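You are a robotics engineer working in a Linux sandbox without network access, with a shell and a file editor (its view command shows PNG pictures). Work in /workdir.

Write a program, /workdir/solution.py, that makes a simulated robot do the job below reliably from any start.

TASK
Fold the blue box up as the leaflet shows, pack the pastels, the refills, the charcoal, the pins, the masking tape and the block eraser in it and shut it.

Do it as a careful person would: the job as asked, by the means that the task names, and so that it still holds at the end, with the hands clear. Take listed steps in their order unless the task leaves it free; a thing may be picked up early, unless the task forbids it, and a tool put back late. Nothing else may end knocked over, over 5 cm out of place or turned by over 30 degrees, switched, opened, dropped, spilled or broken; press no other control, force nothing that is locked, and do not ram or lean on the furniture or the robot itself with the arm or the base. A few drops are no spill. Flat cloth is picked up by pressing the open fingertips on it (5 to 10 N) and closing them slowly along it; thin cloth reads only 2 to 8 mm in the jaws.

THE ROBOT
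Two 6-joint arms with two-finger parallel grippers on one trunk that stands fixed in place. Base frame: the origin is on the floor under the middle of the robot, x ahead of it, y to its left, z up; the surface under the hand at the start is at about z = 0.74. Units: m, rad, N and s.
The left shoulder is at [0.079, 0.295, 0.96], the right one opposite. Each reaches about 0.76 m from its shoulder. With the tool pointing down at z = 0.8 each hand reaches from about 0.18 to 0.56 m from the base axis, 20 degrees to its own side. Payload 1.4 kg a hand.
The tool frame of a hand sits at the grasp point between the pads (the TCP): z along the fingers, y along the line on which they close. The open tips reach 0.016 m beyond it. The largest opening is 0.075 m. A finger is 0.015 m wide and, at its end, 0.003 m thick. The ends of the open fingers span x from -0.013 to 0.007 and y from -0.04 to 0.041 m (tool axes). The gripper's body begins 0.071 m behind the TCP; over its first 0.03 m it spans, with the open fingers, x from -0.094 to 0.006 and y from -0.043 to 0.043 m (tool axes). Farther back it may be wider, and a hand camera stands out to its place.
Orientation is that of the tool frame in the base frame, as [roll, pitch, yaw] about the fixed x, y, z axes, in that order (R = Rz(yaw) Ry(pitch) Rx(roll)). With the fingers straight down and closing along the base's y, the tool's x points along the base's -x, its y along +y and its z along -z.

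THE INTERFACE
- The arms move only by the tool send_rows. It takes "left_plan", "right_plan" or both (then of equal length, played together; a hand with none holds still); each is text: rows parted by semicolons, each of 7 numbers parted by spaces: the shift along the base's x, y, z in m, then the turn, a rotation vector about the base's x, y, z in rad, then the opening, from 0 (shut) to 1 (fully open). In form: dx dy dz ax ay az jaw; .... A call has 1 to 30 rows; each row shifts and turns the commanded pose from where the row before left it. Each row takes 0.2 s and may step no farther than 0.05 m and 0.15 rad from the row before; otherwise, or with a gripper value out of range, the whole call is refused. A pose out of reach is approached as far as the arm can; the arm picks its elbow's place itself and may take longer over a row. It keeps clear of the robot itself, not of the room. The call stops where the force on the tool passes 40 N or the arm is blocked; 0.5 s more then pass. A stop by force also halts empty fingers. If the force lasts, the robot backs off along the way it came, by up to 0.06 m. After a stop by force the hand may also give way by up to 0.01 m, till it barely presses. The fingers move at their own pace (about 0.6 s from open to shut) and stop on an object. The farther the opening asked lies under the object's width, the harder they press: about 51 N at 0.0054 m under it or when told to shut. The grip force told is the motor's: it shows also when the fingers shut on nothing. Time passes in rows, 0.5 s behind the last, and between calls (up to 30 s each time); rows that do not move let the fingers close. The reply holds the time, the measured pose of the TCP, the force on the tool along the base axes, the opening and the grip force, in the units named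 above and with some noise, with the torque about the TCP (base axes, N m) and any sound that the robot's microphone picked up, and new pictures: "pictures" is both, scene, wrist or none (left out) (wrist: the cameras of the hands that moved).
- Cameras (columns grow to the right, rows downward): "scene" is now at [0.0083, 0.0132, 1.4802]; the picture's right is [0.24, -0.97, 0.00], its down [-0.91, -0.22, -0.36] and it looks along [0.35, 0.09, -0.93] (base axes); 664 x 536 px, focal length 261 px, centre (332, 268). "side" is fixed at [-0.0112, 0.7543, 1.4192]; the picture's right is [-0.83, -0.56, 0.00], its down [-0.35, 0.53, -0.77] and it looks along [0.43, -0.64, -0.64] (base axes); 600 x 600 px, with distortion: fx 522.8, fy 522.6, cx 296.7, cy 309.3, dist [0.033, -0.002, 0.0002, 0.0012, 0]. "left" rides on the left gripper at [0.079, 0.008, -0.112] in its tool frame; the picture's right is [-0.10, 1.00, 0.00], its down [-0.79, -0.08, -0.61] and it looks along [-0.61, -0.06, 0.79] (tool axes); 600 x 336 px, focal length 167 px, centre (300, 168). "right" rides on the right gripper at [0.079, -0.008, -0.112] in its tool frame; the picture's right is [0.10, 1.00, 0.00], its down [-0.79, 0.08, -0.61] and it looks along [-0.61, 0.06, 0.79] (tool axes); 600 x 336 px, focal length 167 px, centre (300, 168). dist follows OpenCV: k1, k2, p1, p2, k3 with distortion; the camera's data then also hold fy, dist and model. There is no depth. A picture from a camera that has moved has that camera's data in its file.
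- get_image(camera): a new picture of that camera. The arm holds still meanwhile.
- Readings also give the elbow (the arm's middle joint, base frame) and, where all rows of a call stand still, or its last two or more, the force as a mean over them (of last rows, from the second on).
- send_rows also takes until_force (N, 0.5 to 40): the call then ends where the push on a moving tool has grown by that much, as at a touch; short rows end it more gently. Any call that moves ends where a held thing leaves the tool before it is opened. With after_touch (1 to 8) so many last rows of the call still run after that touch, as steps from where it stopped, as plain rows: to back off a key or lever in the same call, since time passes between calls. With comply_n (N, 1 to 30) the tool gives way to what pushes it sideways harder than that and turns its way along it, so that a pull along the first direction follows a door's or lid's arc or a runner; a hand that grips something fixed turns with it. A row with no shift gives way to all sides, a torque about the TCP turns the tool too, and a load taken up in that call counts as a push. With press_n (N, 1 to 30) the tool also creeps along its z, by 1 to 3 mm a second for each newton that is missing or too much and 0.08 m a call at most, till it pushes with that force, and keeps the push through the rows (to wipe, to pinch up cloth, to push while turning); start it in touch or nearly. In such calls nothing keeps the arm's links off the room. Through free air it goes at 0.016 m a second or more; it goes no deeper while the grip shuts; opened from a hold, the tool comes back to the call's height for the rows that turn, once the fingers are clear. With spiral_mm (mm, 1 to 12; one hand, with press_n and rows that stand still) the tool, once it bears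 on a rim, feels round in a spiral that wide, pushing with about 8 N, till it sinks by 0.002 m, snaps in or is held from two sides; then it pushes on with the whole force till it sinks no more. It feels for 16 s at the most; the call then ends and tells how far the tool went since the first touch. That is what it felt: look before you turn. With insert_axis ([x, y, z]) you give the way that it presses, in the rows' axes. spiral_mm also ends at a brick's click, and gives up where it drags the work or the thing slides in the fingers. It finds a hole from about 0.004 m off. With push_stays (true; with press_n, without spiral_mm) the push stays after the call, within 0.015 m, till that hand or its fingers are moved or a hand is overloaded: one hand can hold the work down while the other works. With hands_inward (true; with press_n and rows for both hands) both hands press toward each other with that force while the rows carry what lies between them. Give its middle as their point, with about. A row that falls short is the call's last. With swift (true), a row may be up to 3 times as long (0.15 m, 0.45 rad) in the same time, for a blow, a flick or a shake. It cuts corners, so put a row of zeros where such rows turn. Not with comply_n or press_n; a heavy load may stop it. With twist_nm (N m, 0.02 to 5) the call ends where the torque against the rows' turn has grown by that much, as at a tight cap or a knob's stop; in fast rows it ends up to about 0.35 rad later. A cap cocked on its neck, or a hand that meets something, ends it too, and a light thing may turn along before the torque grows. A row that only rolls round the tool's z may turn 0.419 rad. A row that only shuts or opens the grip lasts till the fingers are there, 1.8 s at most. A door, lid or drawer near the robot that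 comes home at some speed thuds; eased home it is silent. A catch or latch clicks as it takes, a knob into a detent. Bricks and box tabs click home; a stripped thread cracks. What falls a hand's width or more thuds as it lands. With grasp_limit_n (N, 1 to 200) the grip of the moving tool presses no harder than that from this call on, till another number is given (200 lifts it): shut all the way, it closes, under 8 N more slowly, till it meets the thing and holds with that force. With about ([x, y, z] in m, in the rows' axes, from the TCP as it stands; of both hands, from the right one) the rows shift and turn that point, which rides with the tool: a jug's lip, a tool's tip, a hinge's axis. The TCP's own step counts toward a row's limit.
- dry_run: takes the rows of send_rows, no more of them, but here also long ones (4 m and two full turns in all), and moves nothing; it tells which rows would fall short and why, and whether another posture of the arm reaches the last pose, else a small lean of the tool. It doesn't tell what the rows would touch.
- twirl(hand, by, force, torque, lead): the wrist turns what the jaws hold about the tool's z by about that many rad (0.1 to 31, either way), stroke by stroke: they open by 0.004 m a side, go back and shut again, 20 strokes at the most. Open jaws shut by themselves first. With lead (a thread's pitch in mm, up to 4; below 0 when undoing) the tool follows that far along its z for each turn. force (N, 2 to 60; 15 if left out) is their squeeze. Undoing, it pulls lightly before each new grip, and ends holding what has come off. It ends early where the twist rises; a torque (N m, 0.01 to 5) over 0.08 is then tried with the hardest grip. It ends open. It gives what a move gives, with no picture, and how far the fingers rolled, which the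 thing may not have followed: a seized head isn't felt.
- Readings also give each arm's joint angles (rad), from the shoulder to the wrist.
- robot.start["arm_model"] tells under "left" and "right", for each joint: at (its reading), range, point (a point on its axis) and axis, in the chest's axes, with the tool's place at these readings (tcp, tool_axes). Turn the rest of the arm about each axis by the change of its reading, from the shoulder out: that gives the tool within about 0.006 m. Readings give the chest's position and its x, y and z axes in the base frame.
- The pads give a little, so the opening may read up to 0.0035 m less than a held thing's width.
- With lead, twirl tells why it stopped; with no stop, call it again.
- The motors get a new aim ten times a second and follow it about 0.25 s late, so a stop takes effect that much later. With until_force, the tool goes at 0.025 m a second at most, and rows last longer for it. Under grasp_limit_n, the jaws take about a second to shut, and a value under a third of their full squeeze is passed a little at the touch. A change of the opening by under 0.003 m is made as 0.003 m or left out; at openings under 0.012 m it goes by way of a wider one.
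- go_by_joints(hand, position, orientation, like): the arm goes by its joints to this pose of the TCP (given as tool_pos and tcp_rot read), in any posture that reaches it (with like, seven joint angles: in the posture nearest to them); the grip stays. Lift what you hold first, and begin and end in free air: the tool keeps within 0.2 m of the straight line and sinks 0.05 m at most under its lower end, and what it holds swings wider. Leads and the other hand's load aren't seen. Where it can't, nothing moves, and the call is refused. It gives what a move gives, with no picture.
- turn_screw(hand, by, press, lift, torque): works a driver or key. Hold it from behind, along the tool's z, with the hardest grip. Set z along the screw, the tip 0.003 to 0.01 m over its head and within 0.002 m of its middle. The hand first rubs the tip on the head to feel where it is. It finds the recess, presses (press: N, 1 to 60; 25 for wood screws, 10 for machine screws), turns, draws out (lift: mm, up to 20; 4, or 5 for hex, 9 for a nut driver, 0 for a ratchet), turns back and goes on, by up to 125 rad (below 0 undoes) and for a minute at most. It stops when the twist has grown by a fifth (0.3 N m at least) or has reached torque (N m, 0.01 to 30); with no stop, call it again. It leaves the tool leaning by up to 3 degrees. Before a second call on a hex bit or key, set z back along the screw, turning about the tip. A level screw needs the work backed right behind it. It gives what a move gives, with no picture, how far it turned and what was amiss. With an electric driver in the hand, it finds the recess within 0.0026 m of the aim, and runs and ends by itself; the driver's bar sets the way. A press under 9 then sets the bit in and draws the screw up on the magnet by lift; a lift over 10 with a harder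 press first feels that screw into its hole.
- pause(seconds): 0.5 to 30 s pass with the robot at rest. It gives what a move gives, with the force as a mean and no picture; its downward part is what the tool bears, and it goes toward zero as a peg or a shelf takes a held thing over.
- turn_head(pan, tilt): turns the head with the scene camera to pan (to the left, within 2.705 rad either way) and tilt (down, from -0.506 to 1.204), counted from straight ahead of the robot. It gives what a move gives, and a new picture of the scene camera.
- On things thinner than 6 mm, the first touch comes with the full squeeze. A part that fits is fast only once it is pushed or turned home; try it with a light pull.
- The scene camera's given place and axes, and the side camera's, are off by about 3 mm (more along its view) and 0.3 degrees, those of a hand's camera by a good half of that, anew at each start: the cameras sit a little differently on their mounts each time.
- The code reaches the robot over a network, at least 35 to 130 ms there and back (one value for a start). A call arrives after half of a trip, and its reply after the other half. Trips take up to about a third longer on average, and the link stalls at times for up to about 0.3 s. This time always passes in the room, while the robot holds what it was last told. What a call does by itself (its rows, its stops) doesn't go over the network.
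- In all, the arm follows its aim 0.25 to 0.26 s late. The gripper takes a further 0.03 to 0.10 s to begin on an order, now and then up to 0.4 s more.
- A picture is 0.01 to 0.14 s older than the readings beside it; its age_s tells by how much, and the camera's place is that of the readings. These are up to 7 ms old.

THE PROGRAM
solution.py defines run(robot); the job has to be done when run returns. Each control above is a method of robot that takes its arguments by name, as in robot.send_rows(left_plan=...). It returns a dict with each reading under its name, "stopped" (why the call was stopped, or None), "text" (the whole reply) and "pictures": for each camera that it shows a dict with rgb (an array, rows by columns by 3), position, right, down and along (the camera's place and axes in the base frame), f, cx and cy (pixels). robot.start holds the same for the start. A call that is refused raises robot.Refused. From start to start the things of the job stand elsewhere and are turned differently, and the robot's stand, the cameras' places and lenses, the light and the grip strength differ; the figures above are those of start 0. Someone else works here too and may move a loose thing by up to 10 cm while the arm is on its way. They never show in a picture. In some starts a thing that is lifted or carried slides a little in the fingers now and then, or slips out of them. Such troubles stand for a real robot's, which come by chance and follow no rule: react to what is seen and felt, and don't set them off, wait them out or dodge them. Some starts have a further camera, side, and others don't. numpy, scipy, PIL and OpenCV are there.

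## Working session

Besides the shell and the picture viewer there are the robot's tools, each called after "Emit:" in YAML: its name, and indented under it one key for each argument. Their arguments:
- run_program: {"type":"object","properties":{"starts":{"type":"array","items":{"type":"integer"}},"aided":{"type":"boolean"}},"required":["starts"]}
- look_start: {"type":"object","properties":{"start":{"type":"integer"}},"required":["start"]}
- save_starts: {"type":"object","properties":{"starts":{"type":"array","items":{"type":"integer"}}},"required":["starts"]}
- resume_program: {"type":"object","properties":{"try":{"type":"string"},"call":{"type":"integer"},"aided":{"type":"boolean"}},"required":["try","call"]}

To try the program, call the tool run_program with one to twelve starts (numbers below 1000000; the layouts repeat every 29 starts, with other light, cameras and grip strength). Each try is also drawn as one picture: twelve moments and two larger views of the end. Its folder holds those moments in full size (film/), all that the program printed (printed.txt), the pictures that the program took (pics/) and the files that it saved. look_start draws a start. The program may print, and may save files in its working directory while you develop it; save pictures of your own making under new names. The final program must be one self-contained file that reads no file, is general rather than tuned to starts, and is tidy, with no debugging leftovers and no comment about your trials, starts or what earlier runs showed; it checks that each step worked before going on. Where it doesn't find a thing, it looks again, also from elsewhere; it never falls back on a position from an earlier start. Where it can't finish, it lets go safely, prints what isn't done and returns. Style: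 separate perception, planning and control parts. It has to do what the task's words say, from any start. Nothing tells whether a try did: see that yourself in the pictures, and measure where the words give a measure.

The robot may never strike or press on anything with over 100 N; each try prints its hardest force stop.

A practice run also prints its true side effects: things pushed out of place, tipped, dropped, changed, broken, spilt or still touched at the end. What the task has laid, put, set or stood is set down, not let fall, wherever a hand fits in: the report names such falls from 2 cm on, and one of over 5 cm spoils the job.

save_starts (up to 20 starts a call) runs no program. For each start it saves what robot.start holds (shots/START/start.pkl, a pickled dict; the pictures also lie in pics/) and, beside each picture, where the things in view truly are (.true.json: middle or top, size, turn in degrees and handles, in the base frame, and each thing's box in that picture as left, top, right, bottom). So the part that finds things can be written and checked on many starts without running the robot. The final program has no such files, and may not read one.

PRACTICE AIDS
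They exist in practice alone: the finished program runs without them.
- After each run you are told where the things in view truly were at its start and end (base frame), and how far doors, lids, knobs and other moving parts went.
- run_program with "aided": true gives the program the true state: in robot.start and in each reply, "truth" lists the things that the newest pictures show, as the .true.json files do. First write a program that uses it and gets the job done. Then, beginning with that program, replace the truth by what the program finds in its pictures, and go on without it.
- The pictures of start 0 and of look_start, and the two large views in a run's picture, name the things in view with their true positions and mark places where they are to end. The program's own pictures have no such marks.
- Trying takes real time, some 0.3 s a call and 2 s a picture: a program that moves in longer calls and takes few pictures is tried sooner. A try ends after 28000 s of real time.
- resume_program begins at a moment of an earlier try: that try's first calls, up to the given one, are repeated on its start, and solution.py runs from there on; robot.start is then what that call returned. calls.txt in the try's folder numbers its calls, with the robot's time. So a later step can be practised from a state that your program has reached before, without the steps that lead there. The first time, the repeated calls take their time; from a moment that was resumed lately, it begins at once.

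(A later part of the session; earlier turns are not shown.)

```bash
cd /workdir && sed -n 1,232p src/g_workcell.py
```

```text
class Lost(Trouble):
    """The box is not where it was last seen."""


class Unfinished(Exception):
    """The job cannot go on."""


class Workcell:
    """Ties looking, planning and moving together.  Its waypoints are in the box frame."""

    def __init__(self, robot):
        self.rig = Rig(robot)
        self.belief = self.rig.belief
        self.ground = None
        self.hand_cameras = {}      # in the tool frame, each with its pixels that the fingers leave free
        self.holds = {}             # the waypoint with which a hand holds the box
        self.loose = {}             # where the items outside the box were last seen, in the base frame
        self.packed = {}            # and those inside, in the box frame
        self.first_sight = {}       # of each item: the picture, and its spot there
        self.setbacks = 0           # how many attempts in a row were broken off

    @property
    def box(self):
        return self.belief.box

    @property
    def planner(self):
        return Planner(self.belief, self.ground)

    def tool(self, hand):
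        return invert(self.box.pose) @ self.rig.tool(hand)

    @property
    def spots(self):
        return {**{item: invert(self.box.pose) @ spot for item, spot in self.loose.items()}, **self.packed}

    # ---- moving

    def go(self, hand, *waypoints, **options):
        """A hand that holds the box meanwhile leans against what the other one pushes."""
        paths = {hand: [waypoint.on(self.box) for waypoint in waypoints]}
        for holder, hold in self.holds.items():
            paths.setdefault(holder, [
                hold._replace(pose=self.rig.aim(holder), force=hold.force - waypoint.force * [0.8, 0.8, 0])
                for waypoint in paths[hand]])
        self.rig.move(paths, **options)

    def go_both(self, pairs, **options):
        self.rig.move({hand: [waypoint.on(self.box) for waypoint in path]
                       for hand, path in zip(HANDS, zip(*pairs))}, **options)

    def place(self, hand, *waypoints, **options):
        """Go through free air and come to rest right on the last waypoint."""
        self.go(hand, *waypoints, dwell=1, **options)
        self.rig.settle(hand)

    def touch(self, hand, waypoint):
        """Feel for the surface under a waypoint, which tells how high the fingertips truly are."""
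        arm, height = self.rig.arms[hand], TABLE + apply(waypoint.pose, waypoint.at)[2]
        for _ in range(3):
            self.go(hand, waypoint.shifted(z=-5), step=5, dwell=1)
            short = apply(self.rig.tool(hand), waypoint.at)[2] - (height - 5)
            self.belief.absorb_touch(hand, arm.angles, waypoint.at, height - 0.25 * max(short, 0))
            arm.goal = None
            if short > 2:
                break

    def shut(self, hand, waypoint, force):
        """The gap at which the fingers come to rest."""
        arm = self.rig.arms[hand]
        self.go(hand, waypoint, sudden=True, dwell=4, grasp_limit_n=force)
        before = np.inf
        while 12 < arm.gap < before - 0.7:
            before = arm.gap
            self.go(hand, waypoint, dwell=1)
        return arm.gap

    def sink(self, hand, waypoint):
        """Press down toward a waypoint, never aiming far below where the tool has got to."""
        for _ in range(6):
            above = self.tool(hand)[2, 3] - waypoint.pose[2, 3]
            self.go(hand, waypoint._replace(pose=waypoint.shifted(z=max(above - 3, 0)).pose), dwell=1)
            if above < 3:
                break

    def release(self, hand, waypoint, *onward):
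        least = min(self.rig.arms[hand].gap + 7, OPEN)
        self.go(hand, *(w.opened(max(w.gap, least)) for w in (waypoint,) * 3 + onward),
                sudden=True, grasp_limit_n=200)

    def travel(self, goals, **options):
        """To these waypoints, given in the base frame, by the joints."""
        self.rig.swing({hand: self.planner.route(hand, self.rig.postures(),
                                                 self.rig.readings_for(hand, goal.pose), goal.gap)
                        for hand, goal in goals.items()}, goals, **options)

    def park(self, *hands):
        for hand in hands:
            if length(difference(self.rig.tool(hand), PARKED[hand].pose)[:3]) > 40:
                self.travel({hand: PARKED[hand]})

    def approach(self, hand, waypoint, **options):
        """Bring a hand near its work and see from there how the box lies."""
        if OTHER[hand] not in self.holds:
            self.park(OTHER[hand])
        self.travel({hand: waypoint.on(self.box)}, **options)
        self.look(hand)

    def hold(self, hand, waypoint):
        self.go(hand, waypoint, step=4)
        self.holds[hand] = waypoint.on(self.box)

    def hold_down(self, hand, waypoint):
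        self.approach(hand, waypoint.shifted(z=HOVER))
        self.place(hand, waypoint.shifted(z=22), waypoint.shifted(z=7), step=25)
        self.touch(hand, waypoint)
        self.hold(hand, waypoint)

    def unhold(self):
        for hand in list(self.holds):
            self.park(OTHER[hand])
            del self.holds[hand]
            here = self.rig.here(hand)
            here = here.opened(here.gap or 35)
            self.rig.move({hand: [here] * 3 + [here.shifted(z=8), here.shifted(z=HOVER - 7)]},
                          sudden=True, grasp_limit_n=200)

    def let_go(self):
        """Loosen the fingers and draw the hands out, wherever they are; apart, if they block each other."""
        holders, self.holds = self.holds, {}
        self.setbacks += 1
        for aside in (0, 20, 35, 50):
            for hand in sorted(HANDS, key=lambda hand: hand in holders):
                here = self.rig.here(hand).opened(min(self.rig.arms[hand].gap + 18, OPEN))
                if here.pose[2, 3] < TABLE + 220:
                    out = here.shifted(*(aside * SIDE[hand] * Y - (40 - aside / 2) * here.pose[:3, 2]))
                    with suppress(Trouble):
                        self.rig.move({hand: [here] * 3 + [out, out.shifted(z=40 + aside / 2)]},
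                                      step=20, sudden=True, grasp_limit_n=200)
                        self.park(hand)

    # ---- looking

    def view(self, name):
        picture = self.rig.call("get_image", camera=name)["pictures"][name]
        return View(name, picture, self.belief, self.rig.postures())

    def observe(self, views, **options):
        fit = observe_box(self.belief, views, **options)
        for arm in self.rig.arms.values():
            arm.goal = None
        return fit

    def look(self, hand, spread=3, **options):
        views = [self.view(hand)]
        self.belief.loosen(spread)
        if self.observe(views, **options).refuted:
            self.belief.loosen(12)
            if self.observe(views, reaches=(28, 16, 8, 3)).refuted:
                raise Lost("the box is not where it was")
        return views[0]

    def head_views(self):
        self.park(*HANDS)
        for pan in (0, 0.4, -0.4):
            self.rig.call("turn_head", pan=pan, tilt=1.1)
            yield self.view("scene")

    def hand_views(self, *places):
        for place in places:
            for hand, waypoint in self.planner.overlooks(*place):
                self.park(OTHER[hand])
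                self.travel({hand: waypoint})
                yield self.view(hand)

    def find_box(self, ranges=None, swing=30):
        """Search the whole table with the head camera.  Creases with a range may be at any angle in it."""
        ranges = ranges or {}
        grid = itertools.product(*(np.linspace(low, high, 4 if len(ranges) < 3 else 2)
                                   for low, high, _ in ranges.values()))
        shapes = [self.box] + [self.box.folded(dict(zip(ranges, angles))) for angles in grid if angles]
        for view in self.head_views():
            box = locate_box(view, shapes, self.box.yaw + np.arange(-swing, swing + 1, 3))
            if box:
                self.belief.expect_place((box.x, box.y, box.yaw), 8)
                self.belief.expect_angles({name: box.angles[name] for name in ranges}, 8)
                self.observe([view], ranges=ranges)
                return view
        raise Unfinished("the box is nowhere to be seen")

    def measure(self, ranges):
        """Find the angles of some creases, and the place of the box, with the hands off it.

        A lone angle that comes as a surprise has to show from a second place.
        """
        expected = self.box.angles
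        for search in (False, True):
            if search:
                self.find_box(ranges)
            views, support = [], 0
            for _, hand, waypoint in self.planner.lookouts(ranges, self.hand_cameras):
                self.park(OTHER[hand])
                self.travel({hand: waypoint})
                views.append(self.view(hand))
                self.belief.loosen(5)
                fit = self.observe(views, ranges=ranges)
                angles = self.box.angles
                surprise = len(views) == len(ranges) == 1 and not search and any(
                    angles[name] > expected[name] + 35 for name in ranges)
                beyond = any(angles[name] > high + 9 for name, (_, high, _) in ranges.items())
                support = 0 if surprise or beyond else fit.support()
                if support > 0.78 and all(fit.support(name) > 0.55 for name in ranges):
                    return
                if fit.refuted and not search:      # no hand goes near a box whose shape is unknown
                    break
            if support > 0.6:
                return

    def note(self, item, spot):
        self.loose.pop(item, None)
        self.packed.pop(item, None)
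        if spot is not None and is_inside(invert(self.box.pose) @ spot):
            self.packed[item] = invert(self.box.pose) @ spot
        elif spot is not None:
            self.loose[item] = spot

    def is_credible(self, view, item, spot):
        """A look-alike that lay there all along is not the item."""
        earlier, first = self.first_sight.get(item, (view, spot))
        return length(spot[:2, 3] - first[:2, 3]) < 20 or has_changed(view, earlier, spot)
```

Emit:
run_program:
  starts: [213,214,215,216,217,218,219,220,221,222,223,224]

```text
start 213: the program ran to its end; ended at 1866 s after 889 calls; force stops 1, the hardest at 48 N; side effects: none; picture: runs/134_start213/film.png
truly, at the start (base frame, m): blue box middle [0.499, -0.008, 0.741], turned 2.0 degrees; pastels middle [0.362, 0.369, 0.753], turned -64.0 degrees; blue box inside top [0.499, -0.006, 0.743], turned 2.0 degrees; refills middle [0.41, -0.303, 0.753], turned -89.0 degrees; charcoal middle [0.441, 0.4, 0.753], turned -74.0 degrees; pins middle [0.495, -0.307, 0.753], turned -99.0 degrees; masking tape middle [0.52, 0.431, 0.754], turned -65.0 degrees; block eraser middle [0.58, -0.311, 0.753], turned -90.0 degrees; blue box left lid wing middle [0.381, 0.181, 0.741], turned to 0.0 degrees (shut 90.0, open 0.0); blue box left back ear middle [0.375, 0.084, 0.741], turned to 0.0 degrees (shut 90.0, open 0.0); blue box left front ear middle [0.383, -0.113, 0.741], turned to -0.0 degrees (shut 90.0, open 0.0); blue box left side middle [0.379, -0.013, 0.741], turned to 0.0 degrees (shut 90.0, open 0.0); blue box lid middle [0.491, 0.182, 0.741], turned to 0.0 degrees (shut 90.0, open 0.0); blue box lid flap middle [0.487, 0.27, 0.741], turned to 0.0 degrees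 (shut 90.0, open 0.0); blue box back wall middle [0.495, 0.09, 0.741], turned to -0.0 degrees (shut 90.0, open 0.0); blue box front wall middle [0.503, -0.106, 0.741], turned to -0.0 degrees (shut 90.0, open 0.0)
truly, at the end (base frame, m): blue box middle [0.373, -0.076, 0.741], turned 5.0 degrees; pastels middle [0.326, -0.051, 0.751], turned 6.0 degrees; blue box inside top [0.373, -0.075, 0.743], turned 5.0 degrees; refills middle [0.419, -0.092, 0.751], turned 5.0 degrees; charcoal middle [0.336, -0.108, 0.751], turned 5.0 degrees; pins middle [0.43, -0.043, 0.751], turned -93.0 degrees; masking tape middle [0.389, -0.038, 0.752], turned -61.0 degrees; block eraser middle [0.422, -0.117, 0.751], turned 8.0 degrees; felt pad middle [0.441, 0.4, 0.742], turned -68.0 degrees; cork pad middle [0.495, -0.307, 0.742], turned -93.0 degrees; blue box left front ear middle [0.312, -0.153, 0.765], turned to 89.6 degrees (shut 90.0, open 0.0); blue box wall top middle [0.379, -0.147, 0.789], turned to 89.3 degrees (shut 90.0, open 0.0); blue box front wall middle [0.379, -0.15, 0.765], turned to 89.4 degrees (shut 90.0, open 0.0); blue box inner wall middle [0.379, -0.143, 0.765], turned to 89.8 degrees (shut 90.0, open 0.0); blue box lid flap middle [0.379, -0.139, 0.766], turned to 85.9 degrees (shut 90.0, open 0.0); blue box right front ear middle [0.446, -0.141, 0.765], turned to 89.6 degrees (shut 90.0, open 0.0)
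truly, parts that move: blue box left lid wing turns from 90 (shut) to 0 (open) degrees: 0 at the start, 0 to 149.7 on the way, 87.7 at the end; blue box left back ear turns from 90 (shut) to 0 (open) degrees: 0 at the start, -30 to 157.4 on the way, 89.3 at the end; blue box left front ear turns from 90 (shut) to 0 (open) degrees: -0 at the start, -29.4 to 145.6 on the way, 89.6 at the end; blue box left side turns from 90 (shut) to 0 (open) degrees: 0 at the start, 0 to 148.7 on the way, 89.7 at the end; blue box lid turns from 90 (shut) to 0 (open) degrees: 0 at the start, -0.5 to 95.1 on the way, 93.8 at the end; blue box lid flap turns from 90 (shut) to 0 (open) degrees: 0 at the start, 0 to 142.5 on the way, 85.9 at the end; blue box back wall turns from 90 (shut) to 0 (open) degrees: -0 at the start, -1.4 to 90.6 on the way, 86.9 at the end; blue box front wall turns from 90 (shut) to 0 (open) degrees: -0 at the start, -0.1 to 90.5 on the way, 89.4 at the end
The box is packed and shut.

start 214: the program ran to its end; ended at 1894 s after 837 calls; force stops 1, the hardest at 45 N; side effects: none; picture: runs/134_start214/film.png
truly, at the start (base frame, m): blue box middle [0.442, -0.112, 0.741], turned 6.0 degrees; pastels middle [0.335, 0.273, 0.753], turned -92.0 degrees; blue box inside top [0.442, -0.111, 0.743], turned 6.0 degrees; refills middle [0.307, -0.39, 0.753], turned -79.0 degrees; charcoal middle [0.42, 0.265, 0.753], turned -102.0 degrees; pins middle [0.392, -0.38, 0.753], turned -89.0 degrees; masking tape middle [0.504, 0.256, 0.754], turned -93.0 degrees; block eraser middle [0.476, -0.37, 0.753], turned -80.0 degrees; felt pad middle [0.42, 0.265, 0.742], turned -96.0 degrees; cork pad middle [0.392, -0.38, 0.742],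 turned -83.0 degrees; blue box left front ear middle [0.334, -0.225, 0.741], turned to -0.0 degrees (shut 90.0, open 0.0); blue box lid flap middle [0.411, 0.164, 0.741], turned to 0.0 degrees (shut 90.0, open 0.0); blue box inner wall middle [0.459, -0.262, 0.741], turned to 0.0 degrees (shut 90.0, open 0.0); blue box wall top middle [0.456, -0.236, 0.741], turned to -0.0 degrees (shut 90.0, open 0.0); rocker button middle [0.58, -0.53, 0.748], turned -90.0 degrees; blue box front wall middle [0.453, -0.21, 0.741], turned to -0.0 degrees (shut 90.0, open 0.0)
truly, at the end (base frame, m): blue box middle [0.369, -0.133, 0.741], turned 5.0 degrees; pastels middle [0.32, -0.11, 0.751], turned 6.0 degrees; blue box inside top [0.369, -0.131, 0.743], turned 5.0 degrees; refills middle [0.41, -0.147, 0.751], turned 5.0 degrees; charcoal middle [0.326, -0.162, 0.751], turned -175.0 degrees; pins middle [0.424, -0.103, 0.751], turned -84.0 degrees; masking tape middle [0.381, -0.094, 0.752], turned -86.0 degrees; block eraser middle [0.416, -0.172, 0.751], turned 7.0 degrees; cork pad middle [0.392, -0.379, 0.742], turned -83.0 degrees; blue box left front ear middle [0.308, -0.21, 0.765], turned to 89.6 degrees (shut 90.0, open 0.0); blue box wall top middle [0.375, -0.204, 0.788], turned to 90.9 degrees (shut 90.0, open 0.0); felt pad middle [0.42, 0.272, 0.742], turned -94.0 degrees; blue box front wall middle [0.376, -0.207, 0.765], turned to 89.4 degrees (shut 90.0, open 0.0); blue box inner wall middle [0.375, -0.2, 0.765], turned to 88.3 degrees (shut 90.0, open 0.0); blue box lid flap middle [0.375, -0.196, 0.768], turned to 86.3 degrees (shut 90.0, open 0.0); blue box left side middle [0.273, -0.141, 0.765], turned to 89.5 degrees (shut 90.0, open 0.0)
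truly, parts that move: blue box left front ear turns from 90 (shut) to 0 (open) degrees: -0 at the start, -24.9 to 145 on the way, 89.6 at the end; blue box lid flap turns from 90 (shut) to 0 (open) degrees: 0 at the start, 0 to 138.5 on the way, 86.3 at the end; blue box inner wall turns from 90 (shut) to 0 (open) degrees: 0 at the start, -10 to 118.7 on the way, 88.3 at the end; blue box wall top turns from 90 (shut) to 0 (open) degrees: -0 at the start, -2 to 99.8 on the way, 90.9 at the end; blue box front wall turns from 90 (shut) to 0 (open) degrees: -0 at the start, -0.2 to 90.6 on the way, 89.4 at the end; blue box left side turns from 90 (shut) to 0 (open) degrees: 0 at the start, 0 to 146.8 on the way, 89.5 at the end; blue box lid turns from 90 (shut) to 0 (open) degrees: 0 at the start, -0.8 to 94.5 on the way, 93.1 at the end; blue box back wall turns from 90 (shut) to 0 (open) degrees: -0 at the start, -2.6 to 90.6 on the way, 87.5 at the end
The box is packed and shut.

start 215: the program ran to its end; ended at 1671 s after 767 calls; force stops 0; side effects: none; picture: runs/134_start215/film.png
truly, at the start (base frame, m): blue box middle [0.494, -0.007, 0.741], turned 9.0 degrees; pastels middle [0.398, 0.354, 0.753], turned -83.0 degrees; blue box inside top [0.493, -0.005, 0.743], turned 9.0 degrees; refills middle [0.422, -0.254, 0.753], turned -165.0 degrees; charcoal middle [0.483, 0.359, 0.753], turned -93.0 degrees; pins middle [0.439, -0.338, 0.753], turned -175.0 degrees; masking tape middle [0.568, 0.364, 0.754], turned -84.0 degrees; block eraser middle [0.456, -0.421, 0.753], turned -166.0 degrees; blue box left front ear middle [0.391, -0.125, 0.741], turned to -0.0 degrees (shut 90.0, open 0.0); blue box left side middle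 [0.375, -0.026, 0.741], turned to 0.0 degrees (shut 90.0, open 0.0); blue box left back ear middle [0.36, 0.07, 0.741], turned to 0.0 degrees (shut 90.0, open 0.0); blue box front wall middle [0.509, -0.103, 0.741], turned to -0.0 degrees (shut 90.0, open 0.0); blue box wall top middle [0.514, -0.13, 0.741], turned to -0.0 degrees (shut 90.0, open 0.0); blue box inner wall middle [0.518, -0.156, 0.741], turned to 0.0 degrees (shut 90.0, open 0.0); felt pad middle [0.483, 0.359, 0.742], turned -87.0 degrees; blue box lid flap middle [0.449, 0.268, 0.741], turned to 0.0 degrees (shut 90.0, open 0.0)
truly, at the end (base frame, m): blue box middle [0.401, -0.043, 0.741], turned -1.0 degrees; pastels middle [0.356, -0.02, 0.751], turned 0.0 degrees; blue box inside top [0.401, -0.042, 0.743], turned -1.0 degrees; refills middle [0.444, -0.061, 0.751], turned 179.0 degrees; charcoal middle [0.36, -0.074, 0.751], turned -1.0 degrees; pins middle [0.469, -0.021, 0.751], turned -25.0 degrees; block eraser middle [0.442, -0.085, 0.751], turned 2.0 degrees; cork pad middle [0.439, -0.338, 0.742], turned -169.0 degrees; felt pad middle [0.483, 0.363, 0.742], turned -88.0 degrees; blue box left front ear middle [0.332, -0.113, 0.765], turned to 89.6 degrees (shut 90.0, open 0.0); blue box wall top middle [0.399, -0.114, 0.789], turned to 89.1 degrees (shut 90.0, open 0.0); blue box front wall middle [0.399, -0.118, 0.765], turned to 89.4 degrees (shut 90.0, open 0.0); blue box inner wall middle [0.4, -0.111, 0.766], turned to 90.0 degrees (shut 90.0, open 0.0); blue box lid flap middle [0.4, -0.106, 0.769], turned to 86.7 degrees (shut 90.0, open 0.0)
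truly, parts that move: blue box left front ear turns from 90 (shut) to 0 (open) degrees: -0 at the start, -32 to 145.8 on the way, 89.6 at the end; blue box left side turns from 90 (shut) to 0 (open) degrees: 0 at the start, 0 to 149.4 on the way, 89.7 at the end; blue box left back ear turns from 90 (shut) to 0 (open) degrees: 0 at the start, -32.5 to 157.2 on the way, 89.4 at the end; blue box front wall turns from 90 (shut) to 0 (open) degrees: -0 at the start, -0.2 to 90.5 on the way, 89.4 at the end; blue box wall top turns from 90 (shut) to 0 (open) degrees: -0 at the start, -3.8 to 90.6 on the way, 89.1 at the end; blue box inner wall turns from 90 (shut) to 0 (open) degrees: 0 at the start, -0.1 to 115.3 on the way, 90 at the end; blue box lid flap turns from 90 (shut) to 0 (open) degrees: 0 at the start, 0 to 144.4 on the way, 86.7 at the end; blue box left lid wing turns from 90 (shut) to 0 (open) degrees: 0 at the start, 0 to 151.9 on the way, 88.2 at the end
The box is packed and shut.

start 216: the program ran to its end; ended at 1891 s after 818 calls; force stops 1, the hardest at 46 N; side effects: none; picture: runs/134_start216/film.png
truly, at the start (base frame, m): blue box middle [0.424, -0.102, 0.741], turned -13.0 degrees; pastels middle [0.472, 0.266, 0.753], turned 94.0 degrees; blue box inside top [0.424, -0.1, 0.743], turned -13.0 degrees; refills middle [0.271, -0.377, 0.753], turned -87.0 degrees; charcoal middle [0.387, 0.266, 0.753], turned 84.0 degrees; pins middle [0.356, -0.379, 0.753], turned -97.0 degrees; masking tape middle [0.302, 0.265, 0.754], turned 93.0 degrees; block eraser middle [0.441, -0.381, 0.753], turned -88.0 degrees; blue box left back ear middle [0.329, 0.019, 0.741], turned to 0.0 degrees (shut 90.0, open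 0.0); blue box left lid wing middle [0.36, 0.111, 0.741], turned to 0.0 degrees (shut 90.0, open 0.0); blue box left side middle [0.307, -0.075, 0.741], turned to 0.0 degrees (shut 90.0, open 0.0); blue box left front ear middle [0.285, -0.173, 0.741], turned to -0.0 degrees (shut 90.0, open 0.0); blue box back wall middle [0.446, -0.007, 0.741], turned to -0.0 degrees (shut 90.0, open 0.0); blue box lid middle [0.466, 0.083, 0.741], turned to 0.0 degrees (shut 90.0, open 0.0); blue box front wall middle [0.402, -0.197, 0.741], turned to -0.0 degrees (shut 90.0, open 0.0); blue box wall top middle [0.396, -0.224, 0.741], turned to -0.0 degrees (shut 90.0, open 0.0)
truly, at the end (base frame, m): blue box middle [0.383, -0.1, 0.741], turned -1.0 degrees; pastels middle [0.338, -0.075, 0.751], turned -1.0 degrees; blue box inside top [0.383, -0.098, 0.743], turned -1.0 degrees; refills middle [0.427, -0.119, 0.751], turned -2.0 degrees; pins middle [0.44, -0.078, 0.751], turned -98.0 degrees; masking tape middle [0.401, -0.063, 0.752], turned 89.0 degrees; block eraser middle [0.427, -0.147, 0.751], turned 3.0 degrees; cork pad middle [0.356, -0.379, 0.742], turned -91.0 degrees; felt pad middle [0.391, 0.278, 0.742], turned 88.0 degrees; blue box left front ear middle [0.314, -0.17, 0.765], turned to 89.6 degrees (shut 90.0, open 0.0); blue box wall top middle [0.382, -0.171, 0.789], turned to 88.8 degrees (shut 90.0, open 0.0); blue box front wall middle [0.382, -0.175, 0.765], turned to 89.4 degrees (shut 90.0, open 0.0); rocker button middle [0.53, -0.53, 0.748], turned -90.0 degrees; blue box inner wall middle [0.382, -0.167, 0.766], turned to 90.3 degrees (shut 90.0, open 0.0); blue box lid flap middle [0.382, -0.163, 0.77], turned to 87.0 degrees (shut 90.0, open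 0.0); square button middle [0.53, -0.585, 0.748], turned -90.0 degrees
truly, parts that move: blue box left back ear turns from 90 (shut) to 0 (open) degrees: 0 at the start, -25.4 to 156.7 on the way, 89.6 at the end; blue box left lid wing turns from 90 (shut) to 0 (open) degrees: 0 at the start, 0 to 149.6 on the way, 87.7 at the end; blue box left side turns from 90 (shut) to 0 (open) degrees: 0 at the start, 0 to 147 on the way, 89.6 at the end; blue box left front ear turns from 90 (shut) to 0 (open) degrees: -0 at the start, -25 to 145 on the way, 89.6 at the end; blue box back wall turns from 90 (shut) to 0 (open) degrees: -0 at the start, -0.7 to 90.6 on the way, 88.2 at the end; blue box lid turns from 90 (shut) to 0 (open) degrees: 0 at the start, -0.5 to 94 on the way, 92.5 at the end; blue box front wall turns from 90 (shut) to 0 (open) degrees: -0 at the start, -0.2 to 90.5 on the way, 89.4 at the end; blue box wall top turns from 90 (shut) to 0 (open) degrees: -0 at the start, -2.1 to 89.8 on the way, 88.8 at the end
The box is packed and shut.

start 217: the program ran to its end; ended at 1512 s after 702 calls; force stops 0; side effects: none; picture: runs/134_start217/film.png
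truly, at the start (base frame, m): blue box middle [0.481, 0.011, 0.741], turned 3.0 degrees; pastels middle [0.65, 0.409, 0.753], turned 94.0 degrees; blue box inside top [0.481, 0.013, 0.743], turned 3.0 degrees; refills middle [0.379, -0.25, 0.753], turned -91.0 degrees; charcoal middle [0.565, 0.409, 0.753], turned 84.0 degrees; pins middle [0.464, -0.258, 0.753], turned -101.0 degrees; masking tape middle [0.48, 0.41, 0.754], turned 93.0 degrees; block eraser middle [0.549, -0.266, 0.753], turned -92.0 degrees; blue box left front ear middle [0.367, -0.096, 0.741], turned to -0.0 degrees (shut 90.0, open 0.0); blue box left side middle [0.361, 0.004, 0.741], turned to 0.0 degrees (shut 90.0, open 0.0); blue box left back ear middle [0.356, 0.101, 0.741], turned to 0.0 degrees (shut 90.0, open 0.0); blue box front wall middle [0.487, -0.087, 0.741], turned to -0.0 degrees (shut 90.0, open 0.0); blue box wall top middle [0.488, -0.114, 0.741], turned to -0.0 degrees (shut 90.0, open 0.0); blue box inner wall middle [0.49, -0.14, 0.741], turned to 0.0 degrees (shut 90.0, open 0.0); blue box lid flap middle [0.466, 0.289, 0.741], turned to 0.0 degrees (shut 90.0, open 0.0); cork pad middle [0.464, -0.258, 0.742], turned -95.0 degrees
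truly, at the end (base frame, m): blue box middle [0.393, -0.063, 0.741], turned 0.0 degrees; pastels middle [0.348, -0.039, 0.751], turned -180.0 degrees; blue box inside top [0.393, -0.062, 0.743], turned 0.0 degrees; refills middle [0.431, -0.082, 0.751], turned -1.0 degrees; charcoal middle [0.349, -0.089, 0.751], turned 179.0 degrees; pins middle [0.456, -0.043, 0.751], turned 49.0 degrees; masking tape middle [0.411, -0.023, 0.752], turned -60.0 degrees; block eraser middle [0.434, -0.105, 0.751], turned 2.0 degrees; cork pad middle [0.464, -0.258, 0.742], turned -95.0 degrees; blue box left front ear middle [0.325, -0.134, 0.765], turned to 89.6 degrees (shut 90.0, open 0.0); blue box wall top middle [0.392, -0.134, 0.789], turned to 89.2 degrees (shut 90.0, open 0.0); felt pad middle [0.569, 0.415, 0.742], turned 87.0 degrees; blue box front wall middle [0.392, -0.138, 0.765], turned to 89.4 degrees (shut 90.0, open 0.0); blue box inner wall middle [0.392, -0.131, 0.766], turned to 90.0 degrees (shut 90.0, open 0.0); blue box lid flap middle [0.392, -0.126, 0.77], turned to 87.0 degrees (shut 90.0, open 0.0); blue box right front ear middle [0.46, -0.135, 0.765], turned to 89.6 degrees (shut 90.0, open 0.0)
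truly, parts that move: blue box left front ear turns from 90 (shut) to 0 (open) degrees: -0 at the start, -35.1 to 145.7 on the way, 89.6 at the end; blue box left side turns from 90 (shut) to 0 (open) degrees: 0 at the start, 0 to 150.1 on the way, 89.7 at the end; blue box left back ear turns from 90 (shut) to 0 (open) degrees: 0 at the start, -35.7 to 156.5 on the way, 89.4 at the end; blue box front wall turns from 90 (shut) to 0 (open) degrees: -0 at the start, -0.2 to 90.5 on the way, 89.4 at the end; blue box wall top turns from 90 (shut) to 0 (open) degrees: -0 at the start, -4.9 to 90.5 on the way, 89.2 at the end; blue box inner wall turns from 90 (shut) to 0 (open) degrees: 0 at the start, -0.1 to 116.3 on the way, 90 at the end; blue box lid flap turns from 90 (shut) to 0 (open) degrees: 0 at the start, 0 to 143.4 on the way, 87 at the end; blue box left lid wing turns from 90 (shut) to 0 (open) degrees: 0 at the start, 0 to 151.6 on the way, 88 at the end
The box is packed and shut.

start 218: the program ran to its end; ended at 1665 s after 748 calls; force stops 1, the hardest at 41 N; side effects: none; picture: runs/134_start218/film.png
truly, at the start (base frame, m): blue box middle [0.461, -0.035, 0.741], turned 5.0 degrees; pastels middle [0.296, 0.383, 0.753], turned -89.0 degrees; blue box inside top [0.461, -0.033, 0.743], turned 5.0 degrees; refills middle [0.513, -0.319, 0.753], turned -76.0 degrees; charcoal middle [0.381, 0.378, 0.753], turned -99.0 degrees; pins middle [0.597, -0.304, 0.753], turned -86.0 degrees; masking tape middle [0.466, 0.373, 0.754], turned -90.0 degrees; block eraser middle [0.681, -0.289, 0.753], turned -77.0 degrees; blue box left lid wing middle [0.334, 0.147, 0.741], turned to 0.0 degrees (shut 90.0, open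 0.0); blue box lid middle [0.443, 0.155, 0.741], turned to 0.0 degrees (shut 90.0, open 0.0); blue box lid flap middle [0.435, 0.242, 0.741], turned to 0.0 degrees (shut 90.0, open 0.0); blue box left back ear middle [0.333, 0.051, 0.741], turned to 0.0 degrees (shut 90.0, open 0.0); blue box back wall middle [0.452, 0.063, 0.741], turned to -0.0 degrees (shut 90.0, open 0.0); blue box right lid wing middle [0.552, 0.168, 0.741], turned to 0.0 degrees (shut 90.0, open 0.0); felt pad middle [0.381, 0.378, 0.742], turned -93.0 degrees; blue box left side middle [0.342, -0.046, 0.741], turned to 0.0 degrees (shut 90.0, open 0.0)
truly, at the end (base frame, m): blue box middle [0.406, -0.043, 0.741], turned -1.0 degrees; pastels middle [0.358, -0.057, 0.751], turned 0.0 degrees; blue box inside top [0.406, -0.042, 0.743], turned -1.0 degrees; refills middle [0.443, -0.074, 0.751], turned -2.0 degrees; charcoal middle [0.358, -0.091, 0.751], turned -1.0 degrees; pins middle [0.465, -0.045, 0.751], turned -88.0 degrees; masking tape middle [0.42, -0.035, 0.752], turned -92.0 degrees; block eraser middle [0.444, -0.096, 0.751], turned -2.0 degrees; felt pad middle [0.383, 0.378, 0.742], turned -93.0 degrees; blue box lid flap middle [0.41, 0.222, 0.76], turned to 71.2 degrees (shut 90.0, open 0.0); blue box left lid wing middle [0.317, 0.151, 0.759], turned to 91.6 degrees (shut 90.0, open 0.0); rocker button middle [0.58, -0.43, 0.748], turned -90.0 degrees; square button middle [0.58, -0.485, 0.748], turned -90.0 degrees; blue box left front ear middle [0.338, -0.113, 0.765], turned to 89.6 degrees (shut 90.0, open 0.0); blue box wall top middle [0.405, -0.114, 0.789], turned to 87.1 degrees (shut 90.0, open 0.0); blue box lid middle [0.409, 0.147, 0.741], turned to -0.0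 degrees (shut 90.0, open 0.0)
truly, parts that move: blue box left lid wing turns from 90 (shut) to 0 (open) degrees: 0 at the start, 0 to 157.6 on the way, 91.6 at the end; blue box lid turns from 90 (shut) to 0 (open) degrees: 0 at the start, -0.3 to 1 on the way, -0 at the end; blue box lid flap turns from 90 (shut) to 0 (open) degrees: 0 at the start, 0 to 141.8 on the way, 71.2 at the end; blue box left back ear turns from 90 (shut) to 0 (open) degrees: 0 at the start, -65.2 to 156.6 on the way, 89.2 at the end; blue box back wall turns from 90 (shut) to 0 (open) degrees: -0 at the start, -0.7 to 2.3 on the way, 0 at the end; blue box right lid wing turns from 90 (shut) to 0 (open) degrees: 0 at the start, 0 to 146.3 on the way, 84.9 at the end; blue box left side turns from 90 (shut) to 0 (open) degrees: 0 at the start, 0 to 158.5 on the way, 89.2 at the end; blue box left front ear turns from 90 (shut) to 0 (open) degrees: -0 at the start, -64.8 to 145.3 on the way, 89.6 at the end
Not done: check the contents; raise the back wall; shut the lid

start 219: the program ran to its end; ended at 1851 s after 851 calls; force stops 0; side effects: none; picture: runs/134_start219/film.png
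truly, at the start (base frame, m): blue box middle [0.465, -0.056, 0.741], turned -19.0 degrees; pastels middle [0.431, 0.383, 0.753], turned -84.0 degrees; blue box inside top [0.465, -0.054, 0.743], turned -19.0 degrees; refills middle [0.592, -0.382, 0.753], turned 81.0 degrees; charcoal middle [0.516, 0.386, 0.753], turned -94.0 degrees; pins middle [0.509, -0.364, 0.753], turned 71.0 degrees; masking tape middle [0.601, 0.389, 0.754], turned -85.0 degrees; block eraser middle [0.427, -0.345, 0.753], turned 80.0 degrees; blue box left lid wing middle [0.425, 0.163, 0.741], turned to 0.0 degrees (shut 90.0, open 0.0); blue box left back ear middle [0.384, 0.076, 0.741], turned to 0.0 degrees (shut 90.0, open 0.0); blue box left front ear middle [0.319, -0.11, 0.741], turned to -0.0 degrees (shut 90.0, open 0.0); blue box lid middle [0.528, 0.124, 0.741], turned to 0.0 degrees (shut 90.0, open 0.0); blue box left side middle [0.351, -0.016, 0.741], turned to 0.0 degrees (shut 90.0, open 0.0); blue box inner wall middle [0.415, -0.198, 0.741], turned to 0.0 degrees (shut 90.0, open 0.0); blue box wall top middle [0.424, -0.173, 0.741], turned to -0.0 degrees (shut 90.0, open 0.0); blue box front wall middle [0.433, -0.148, 0.741], turned to -0.0 degrees (shut 90.0, open 0.0)
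truly, at the end (base frame, m): blue box middle [0.347, -0.095, 0.741], turned -1.0 degrees; pastels middle [0.301, -0.07, 0.751], turned 0.0 degrees; blue box inside top [0.347, -0.093, 0.743], turned -1.0 degrees; refills middle [0.386, -0.114, 0.751], turned 180.0 degrees; charcoal middle [0.304, -0.123, 0.751], turned -1.0 degrees; pins middle [0.401, -0.072, 0.751], turned 71.0 degrees; masking tape middle [0.36, -0.056, 0.752], turned -85.0 degrees; block eraser middle [0.387, -0.137, 0.751], turned 176.0 degrees; blue box wall top middle [0.346, -0.166, 0.789], turned to 88.8 degrees (shut 90.0, open 0.0); blue box left front ear middle [0.279, -0.165, 0.765], turned to 89.6 degrees (shut 90.0, open 0.0); felt pad middle [0.516, 0.386, 0.742], turned -88.0 degrees; cork pad middle [0.509, -0.364, 0.742], turned 77.0 degrees; blue box front wall middle [0.346, -0.169, 0.765], turned to 89.4 degrees (shut 90.0, open 0.0); blue box inner wall middle [0.346, -0.162, 0.766], turned to 90.3 degrees (shut 90.0, open 0.0); blue box lid flap middle [0.346, -0.157, 0.769], turned to 86.7 degrees (shut 90.0, open 0.0); blue box right front ear middle [0.414, -0.166, 0.765], turned to 89.6 degrees (shut 90.0, open 0.0)
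truly, parts that move: blue box left lid wing turns from 90 (shut) to 0 (open) degrees: 0 at the start, 0 to 149.2 on the way, 87.7 at the end; blue box left back ear turns from 90 (shut) to 0 (open) degrees: 0 at the start, -34 to 156.7 on the way, 89.4 at the end; blue box left front ear turns from 90 (shut) to 0 (open) degrees: -0 at the start, -33.4 to 145.5 on the way, 89.6 at the end; blue box lid turns from 90 (shut) to 0 (open) degrees: 0 at the start, -1 to 94.6 on the way, 92.9 at the end; blue box left side turns from 90 (shut) to 0 (open) degrees: 0 at the start, 0 to 149.7 on the way, 89.6 at the end; blue box inner wall turns from 90 (shut) to 0 (open) degrees: 0 at the start, -10.5 to 122.9 on the way, 90.3 at the end; blue box wall top turns from 90 (shut) to 0 (open) degrees: -0 at the start, -0.9 to 96.5 on the way, 88.8 at the end; blue box front wall turns from 90 (shut) to 0 (open) degrees: -0 at the start, -0.3 to 90.7 on the way, 89.4 at the end
The box is packed and shut.

start 220: the program ran to its end; ended at 1556 s after 699 calls; force stops 0; side effects: none; picture: runs/134_start220/film.png
truly, at the start (base frame, m): blue box middle [0.427, -0.032, 0.741], turned -19.0 degrees; pastels middle [0.414, 0.355, 0.753], turned -94.0 degrees; blue box inside top [0.427, -0.031, 0.743], turned -19.0 degrees; refills middle [0.405, -0.332, 0.753], turned 138.0 degrees; charcoal middle [0.499, 0.342, 0.753], turned -104.0 degrees; pins middle [0.343, -0.391, 0.753], turned 127.0 degrees; masking tape middle [0.583, 0.33, 0.754], turned -95.0 degrees; block eraser middle [0.281, -0.45, 0.753], turned 137.0 degrees; blue box inner wall middle [0.378, -0.175, 0.741], turned to 0.0 degrees (shut 90.0, open 0.0); blue box wall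 top middle [0.386, -0.15, 0.741], turned to -0.0 degrees (shut 90.0, open 0.0); blue box front wall middle [0.395, -0.125, 0.741], turned to -0.0 degrees (shut 90.0, open 0.0); blue box left front ear middle [0.281, -0.088, 0.741], turned to -0.0 degrees (shut 90.0, open 0.0); blue box right front ear middle [0.508, -0.166, 0.741], turned to -0.0 degrees (shut 90.0, open 0.0); cork pad middle [0.343, -0.391, 0.742], turned 133.0 degrees; blue box left side middle [0.313, 0.006, 0.741], turned to 0.0 degrees (shut 90.0, open 0.0); blue box right side middle [0.54, -0.071, 0.741], turned to 0.0 degrees (shut 90.0, open 0.0)
truly, at the end (base frame, m): blue box middle [0.368, -0.082, 0.741], turned -8.0 degrees; pastels middle [0.325, -0.048, 0.751], turned -6.0 degrees; blue box inside top [0.368, -0.08, 0.743], turned -8.0 degrees; refills middle [0.405, -0.102, 0.751], turned 173.0 degrees; charcoal middle [0.322, -0.1, 0.751], turned -8.0 degrees; pins middle [0.427, -0.063, 0.751], turned 120.0 degrees; masking tape middle [0.388, -0.045, 0.752], turned 18.0 degrees; block eraser middle [0.403, -0.132, 0.751], turned -4.0 degrees; cork pad middle [0.344, -0.392, 0.742], turned 134.0 degrees; felt pad middle [0.499, 0.342, 0.742], turned -98.0 degrees; blue box wall top middle [0.358, -0.152, 0.789], turned to 89.7 degrees (shut 90.0, open 0.0); rocker button middle [0.53, -0.48, 0.748], turned -90.0 degrees; blue box left front ear middle [0.291, -0.143, 0.765], turned to 89.6 degrees (shut 90.0, open 0.0); square button middle [0.53, -0.535, 0.748], turned -90.0 degrees; blue box front wall middle [0.358, -0.156, 0.765], turned to 89.4 degrees (shut 90.0, open 0.0); blue box inner wall middle [0.359, -0.149, 0.765], turned to 89.4 degrees (shut 90.0, open 0.0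)
truly, parts that move: blue box inner wall turns from 90 (shut) to 0 (open) degrees: 0 at the start, 0 to 109.3 on the way, 89.4 at the end; blue box wall top turns from 90 (shut) to 0 (open) degrees: -0 at the start, -2.4 to 90.9 on the way, 89.7 at the end; blue box front wall turns from 90 (shut) to 0 (open) degrees: -0 at the start, -0.1 to 90.5 on the way, 89.4 at the end; blue box left front ear turns from 90 (shut) to 0 (open) degrees: -0 at the start, -22.9 to 145.9 on the way, 89.6 at the end; blue box right front ear turns from 90 (shut) to 0 (open) degrees: -0 at the start, -20.3 to 145.7 on the way, 89.6 at the end; blue box left side turns from 90 (shut) to 0 (open) degrees: 0 at the start, 0 to 146.2 on the way, 89.6 at the end; blue box right side turns from 90 (shut) to 0 (open) degrees: 0 at the start, 0 to 145.2 on the way, 89.2 at the end; blue box left lid wing turns from 90 (shut) to 0 (open) degrees: 0 at the start, 0 to 149.1 on the way, 87.7 at the end
The box is packed and shut.

start 221: the program ran to its end; ended at 1736 s after 791 calls; force stops 1, the hardest at 48 N; side effects: none; picture: runs/134_start221/film.png
truly, at the start (base frame, m): blue box middle [0.495, -0.001, 0.741], turned 18.0 degrees; pastels middle [0.379, 0.394, 0.753], turned -85.0 degrees; blue box inside top [0.495, 0.001, 0.743], turned 18.0 degrees; refills middle [0.408, -0.298, 0.753], turned -77.0 degrees; charcoal middle [0.464, 0.396, 0.753], turned -95.0 degrees; pins middle [0.492, -0.285, 0.753], turned -87.0 degrees; masking tape middle [0.549, 0.398, 0.754], turned -86.0 degrees; block eraser middle [0.576, -0.273, 0.753], turned -78.0 degrees; felt pad middle [0.464, 0.396, 0.742], turned -89.0 degrees; cork pad middle [0.492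, -0.285, 0.742], turned -81.0 degrees; blue box lid flap middle [0.409, 0.264, 0.741], turned to 0.0 degrees (shut 90.0, open 0.0); blue box left front ear middle [0.412, -0.133, 0.741], turned to -0.0 degrees (shut 90.0, open 0.0); rocker button middle [0.63, -0.43, 0.748], turned -90.0 degrees; square button middle [0.63, -0.485, 0.748], turned -90.0 degrees; blue box left lid wing middle [0.331, 0.149, 0.741], turned to 0.0 degrees (shut 90.0, open 0.0); blue box lid middle [0.437, 0.18, 0.741], turned to 0.0 degrees (shut 90.0, open 0.0)
truly, at the end (base frame, m): blue box middle [0.376, -0.065, 0.741], turned 1.0 degrees; pastels middle [0.332, -0.042, 0.751], turned -179.0 degrees; blue box inside top [0.376, -0.064, 0.743], turned 1.0 degrees; refills middle [0.42, -0.085, 0.751], turned 1.0 degrees; charcoal middle [0.333, -0.096, 0.751], turned 1.0 degrees; pins middle [0.441, -0.042, 0.751], turned 63.0 degrees; masking tape middle [0.389, -0.031, 0.752], turned 2.0 degrees; block eraser middle [0.42, -0.113, 0.751], turned 2.0 degrees; felt pad middle [0.464, 0.396, 0.742], turned -89.0 degrees; cork pad middle [0.492, -0.285, 0.742], turned -81.0 degrees; blue box left front ear middle [0.31, -0.138, 0.765], turned to 89.6 degrees (shut 90.0, open 0.0); blue box wall top middle [0.378, -0.136, 0.789], turned to 90.0 degrees (shut 90.0, open 0.0); blue box front wall middle [0.378, -0.14, 0.765], turned to 89.4 degrees (shut 90.0, open 0.0); blue box inner wall middle [0.377, -0.133, 0.765], turned to 89.2 degrees (shut 90.0, open 0.0); blue box lid flap middle [0.377, -0.128, 0.77], turned to 87.0 degrees (shut 90.0, open 0.0); blue box right front ear middle [0.445, -0.135, 0.765], turned to 89.6 degrees (shut 90.0, open 0.0)
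truly, parts that move: blue box lid flap turns from 90 (shut) to 0 (open) degrees: 0 at the start, 0 to 143.9 on the way, 87 at the end; blue box left front ear turns from 90 (shut) to 0 (open) degrees: -0 at the start, -44.9 to 146.1 on the way, 89.6 at the end; blue box left lid wing turns from 90 (shut) to 0 (open) degrees: 0 at the start, 0 to 150.2 on the way, 87.7 at the end; blue box lid turns from 90 (shut) to 0 (open) degrees: 0 at the start, -0.3 to 94.5 on the way, 92.5 at the end; blue box front wall turns from 90 (shut) to 0 (open) degrees: -0 at the start, -0.3 to 90.5 on the way, 89.4 at the end; blue box wall top turns from 90 (shut) to 0 (open) degrees: -0 at the start, -5.3 to 93.9 on the way, 90 at the end; blue box inner wall turns from 90 (shut) to 0 (open) degrees: 0 at the start, 0 to 111.7 on the way, 89.2 at the end; blue box back wall turns from 90 (shut) to 0 (open) degrees: -0 at the start, -1.3 to 90.6 on the way, 88 at the end
The box is packed and shut.

start 222: the program ran to its end; ended at 1658 s after 786 calls; force stops 1, the hardest at 40 N; side effects: none; picture: runs/134_start222/film.png
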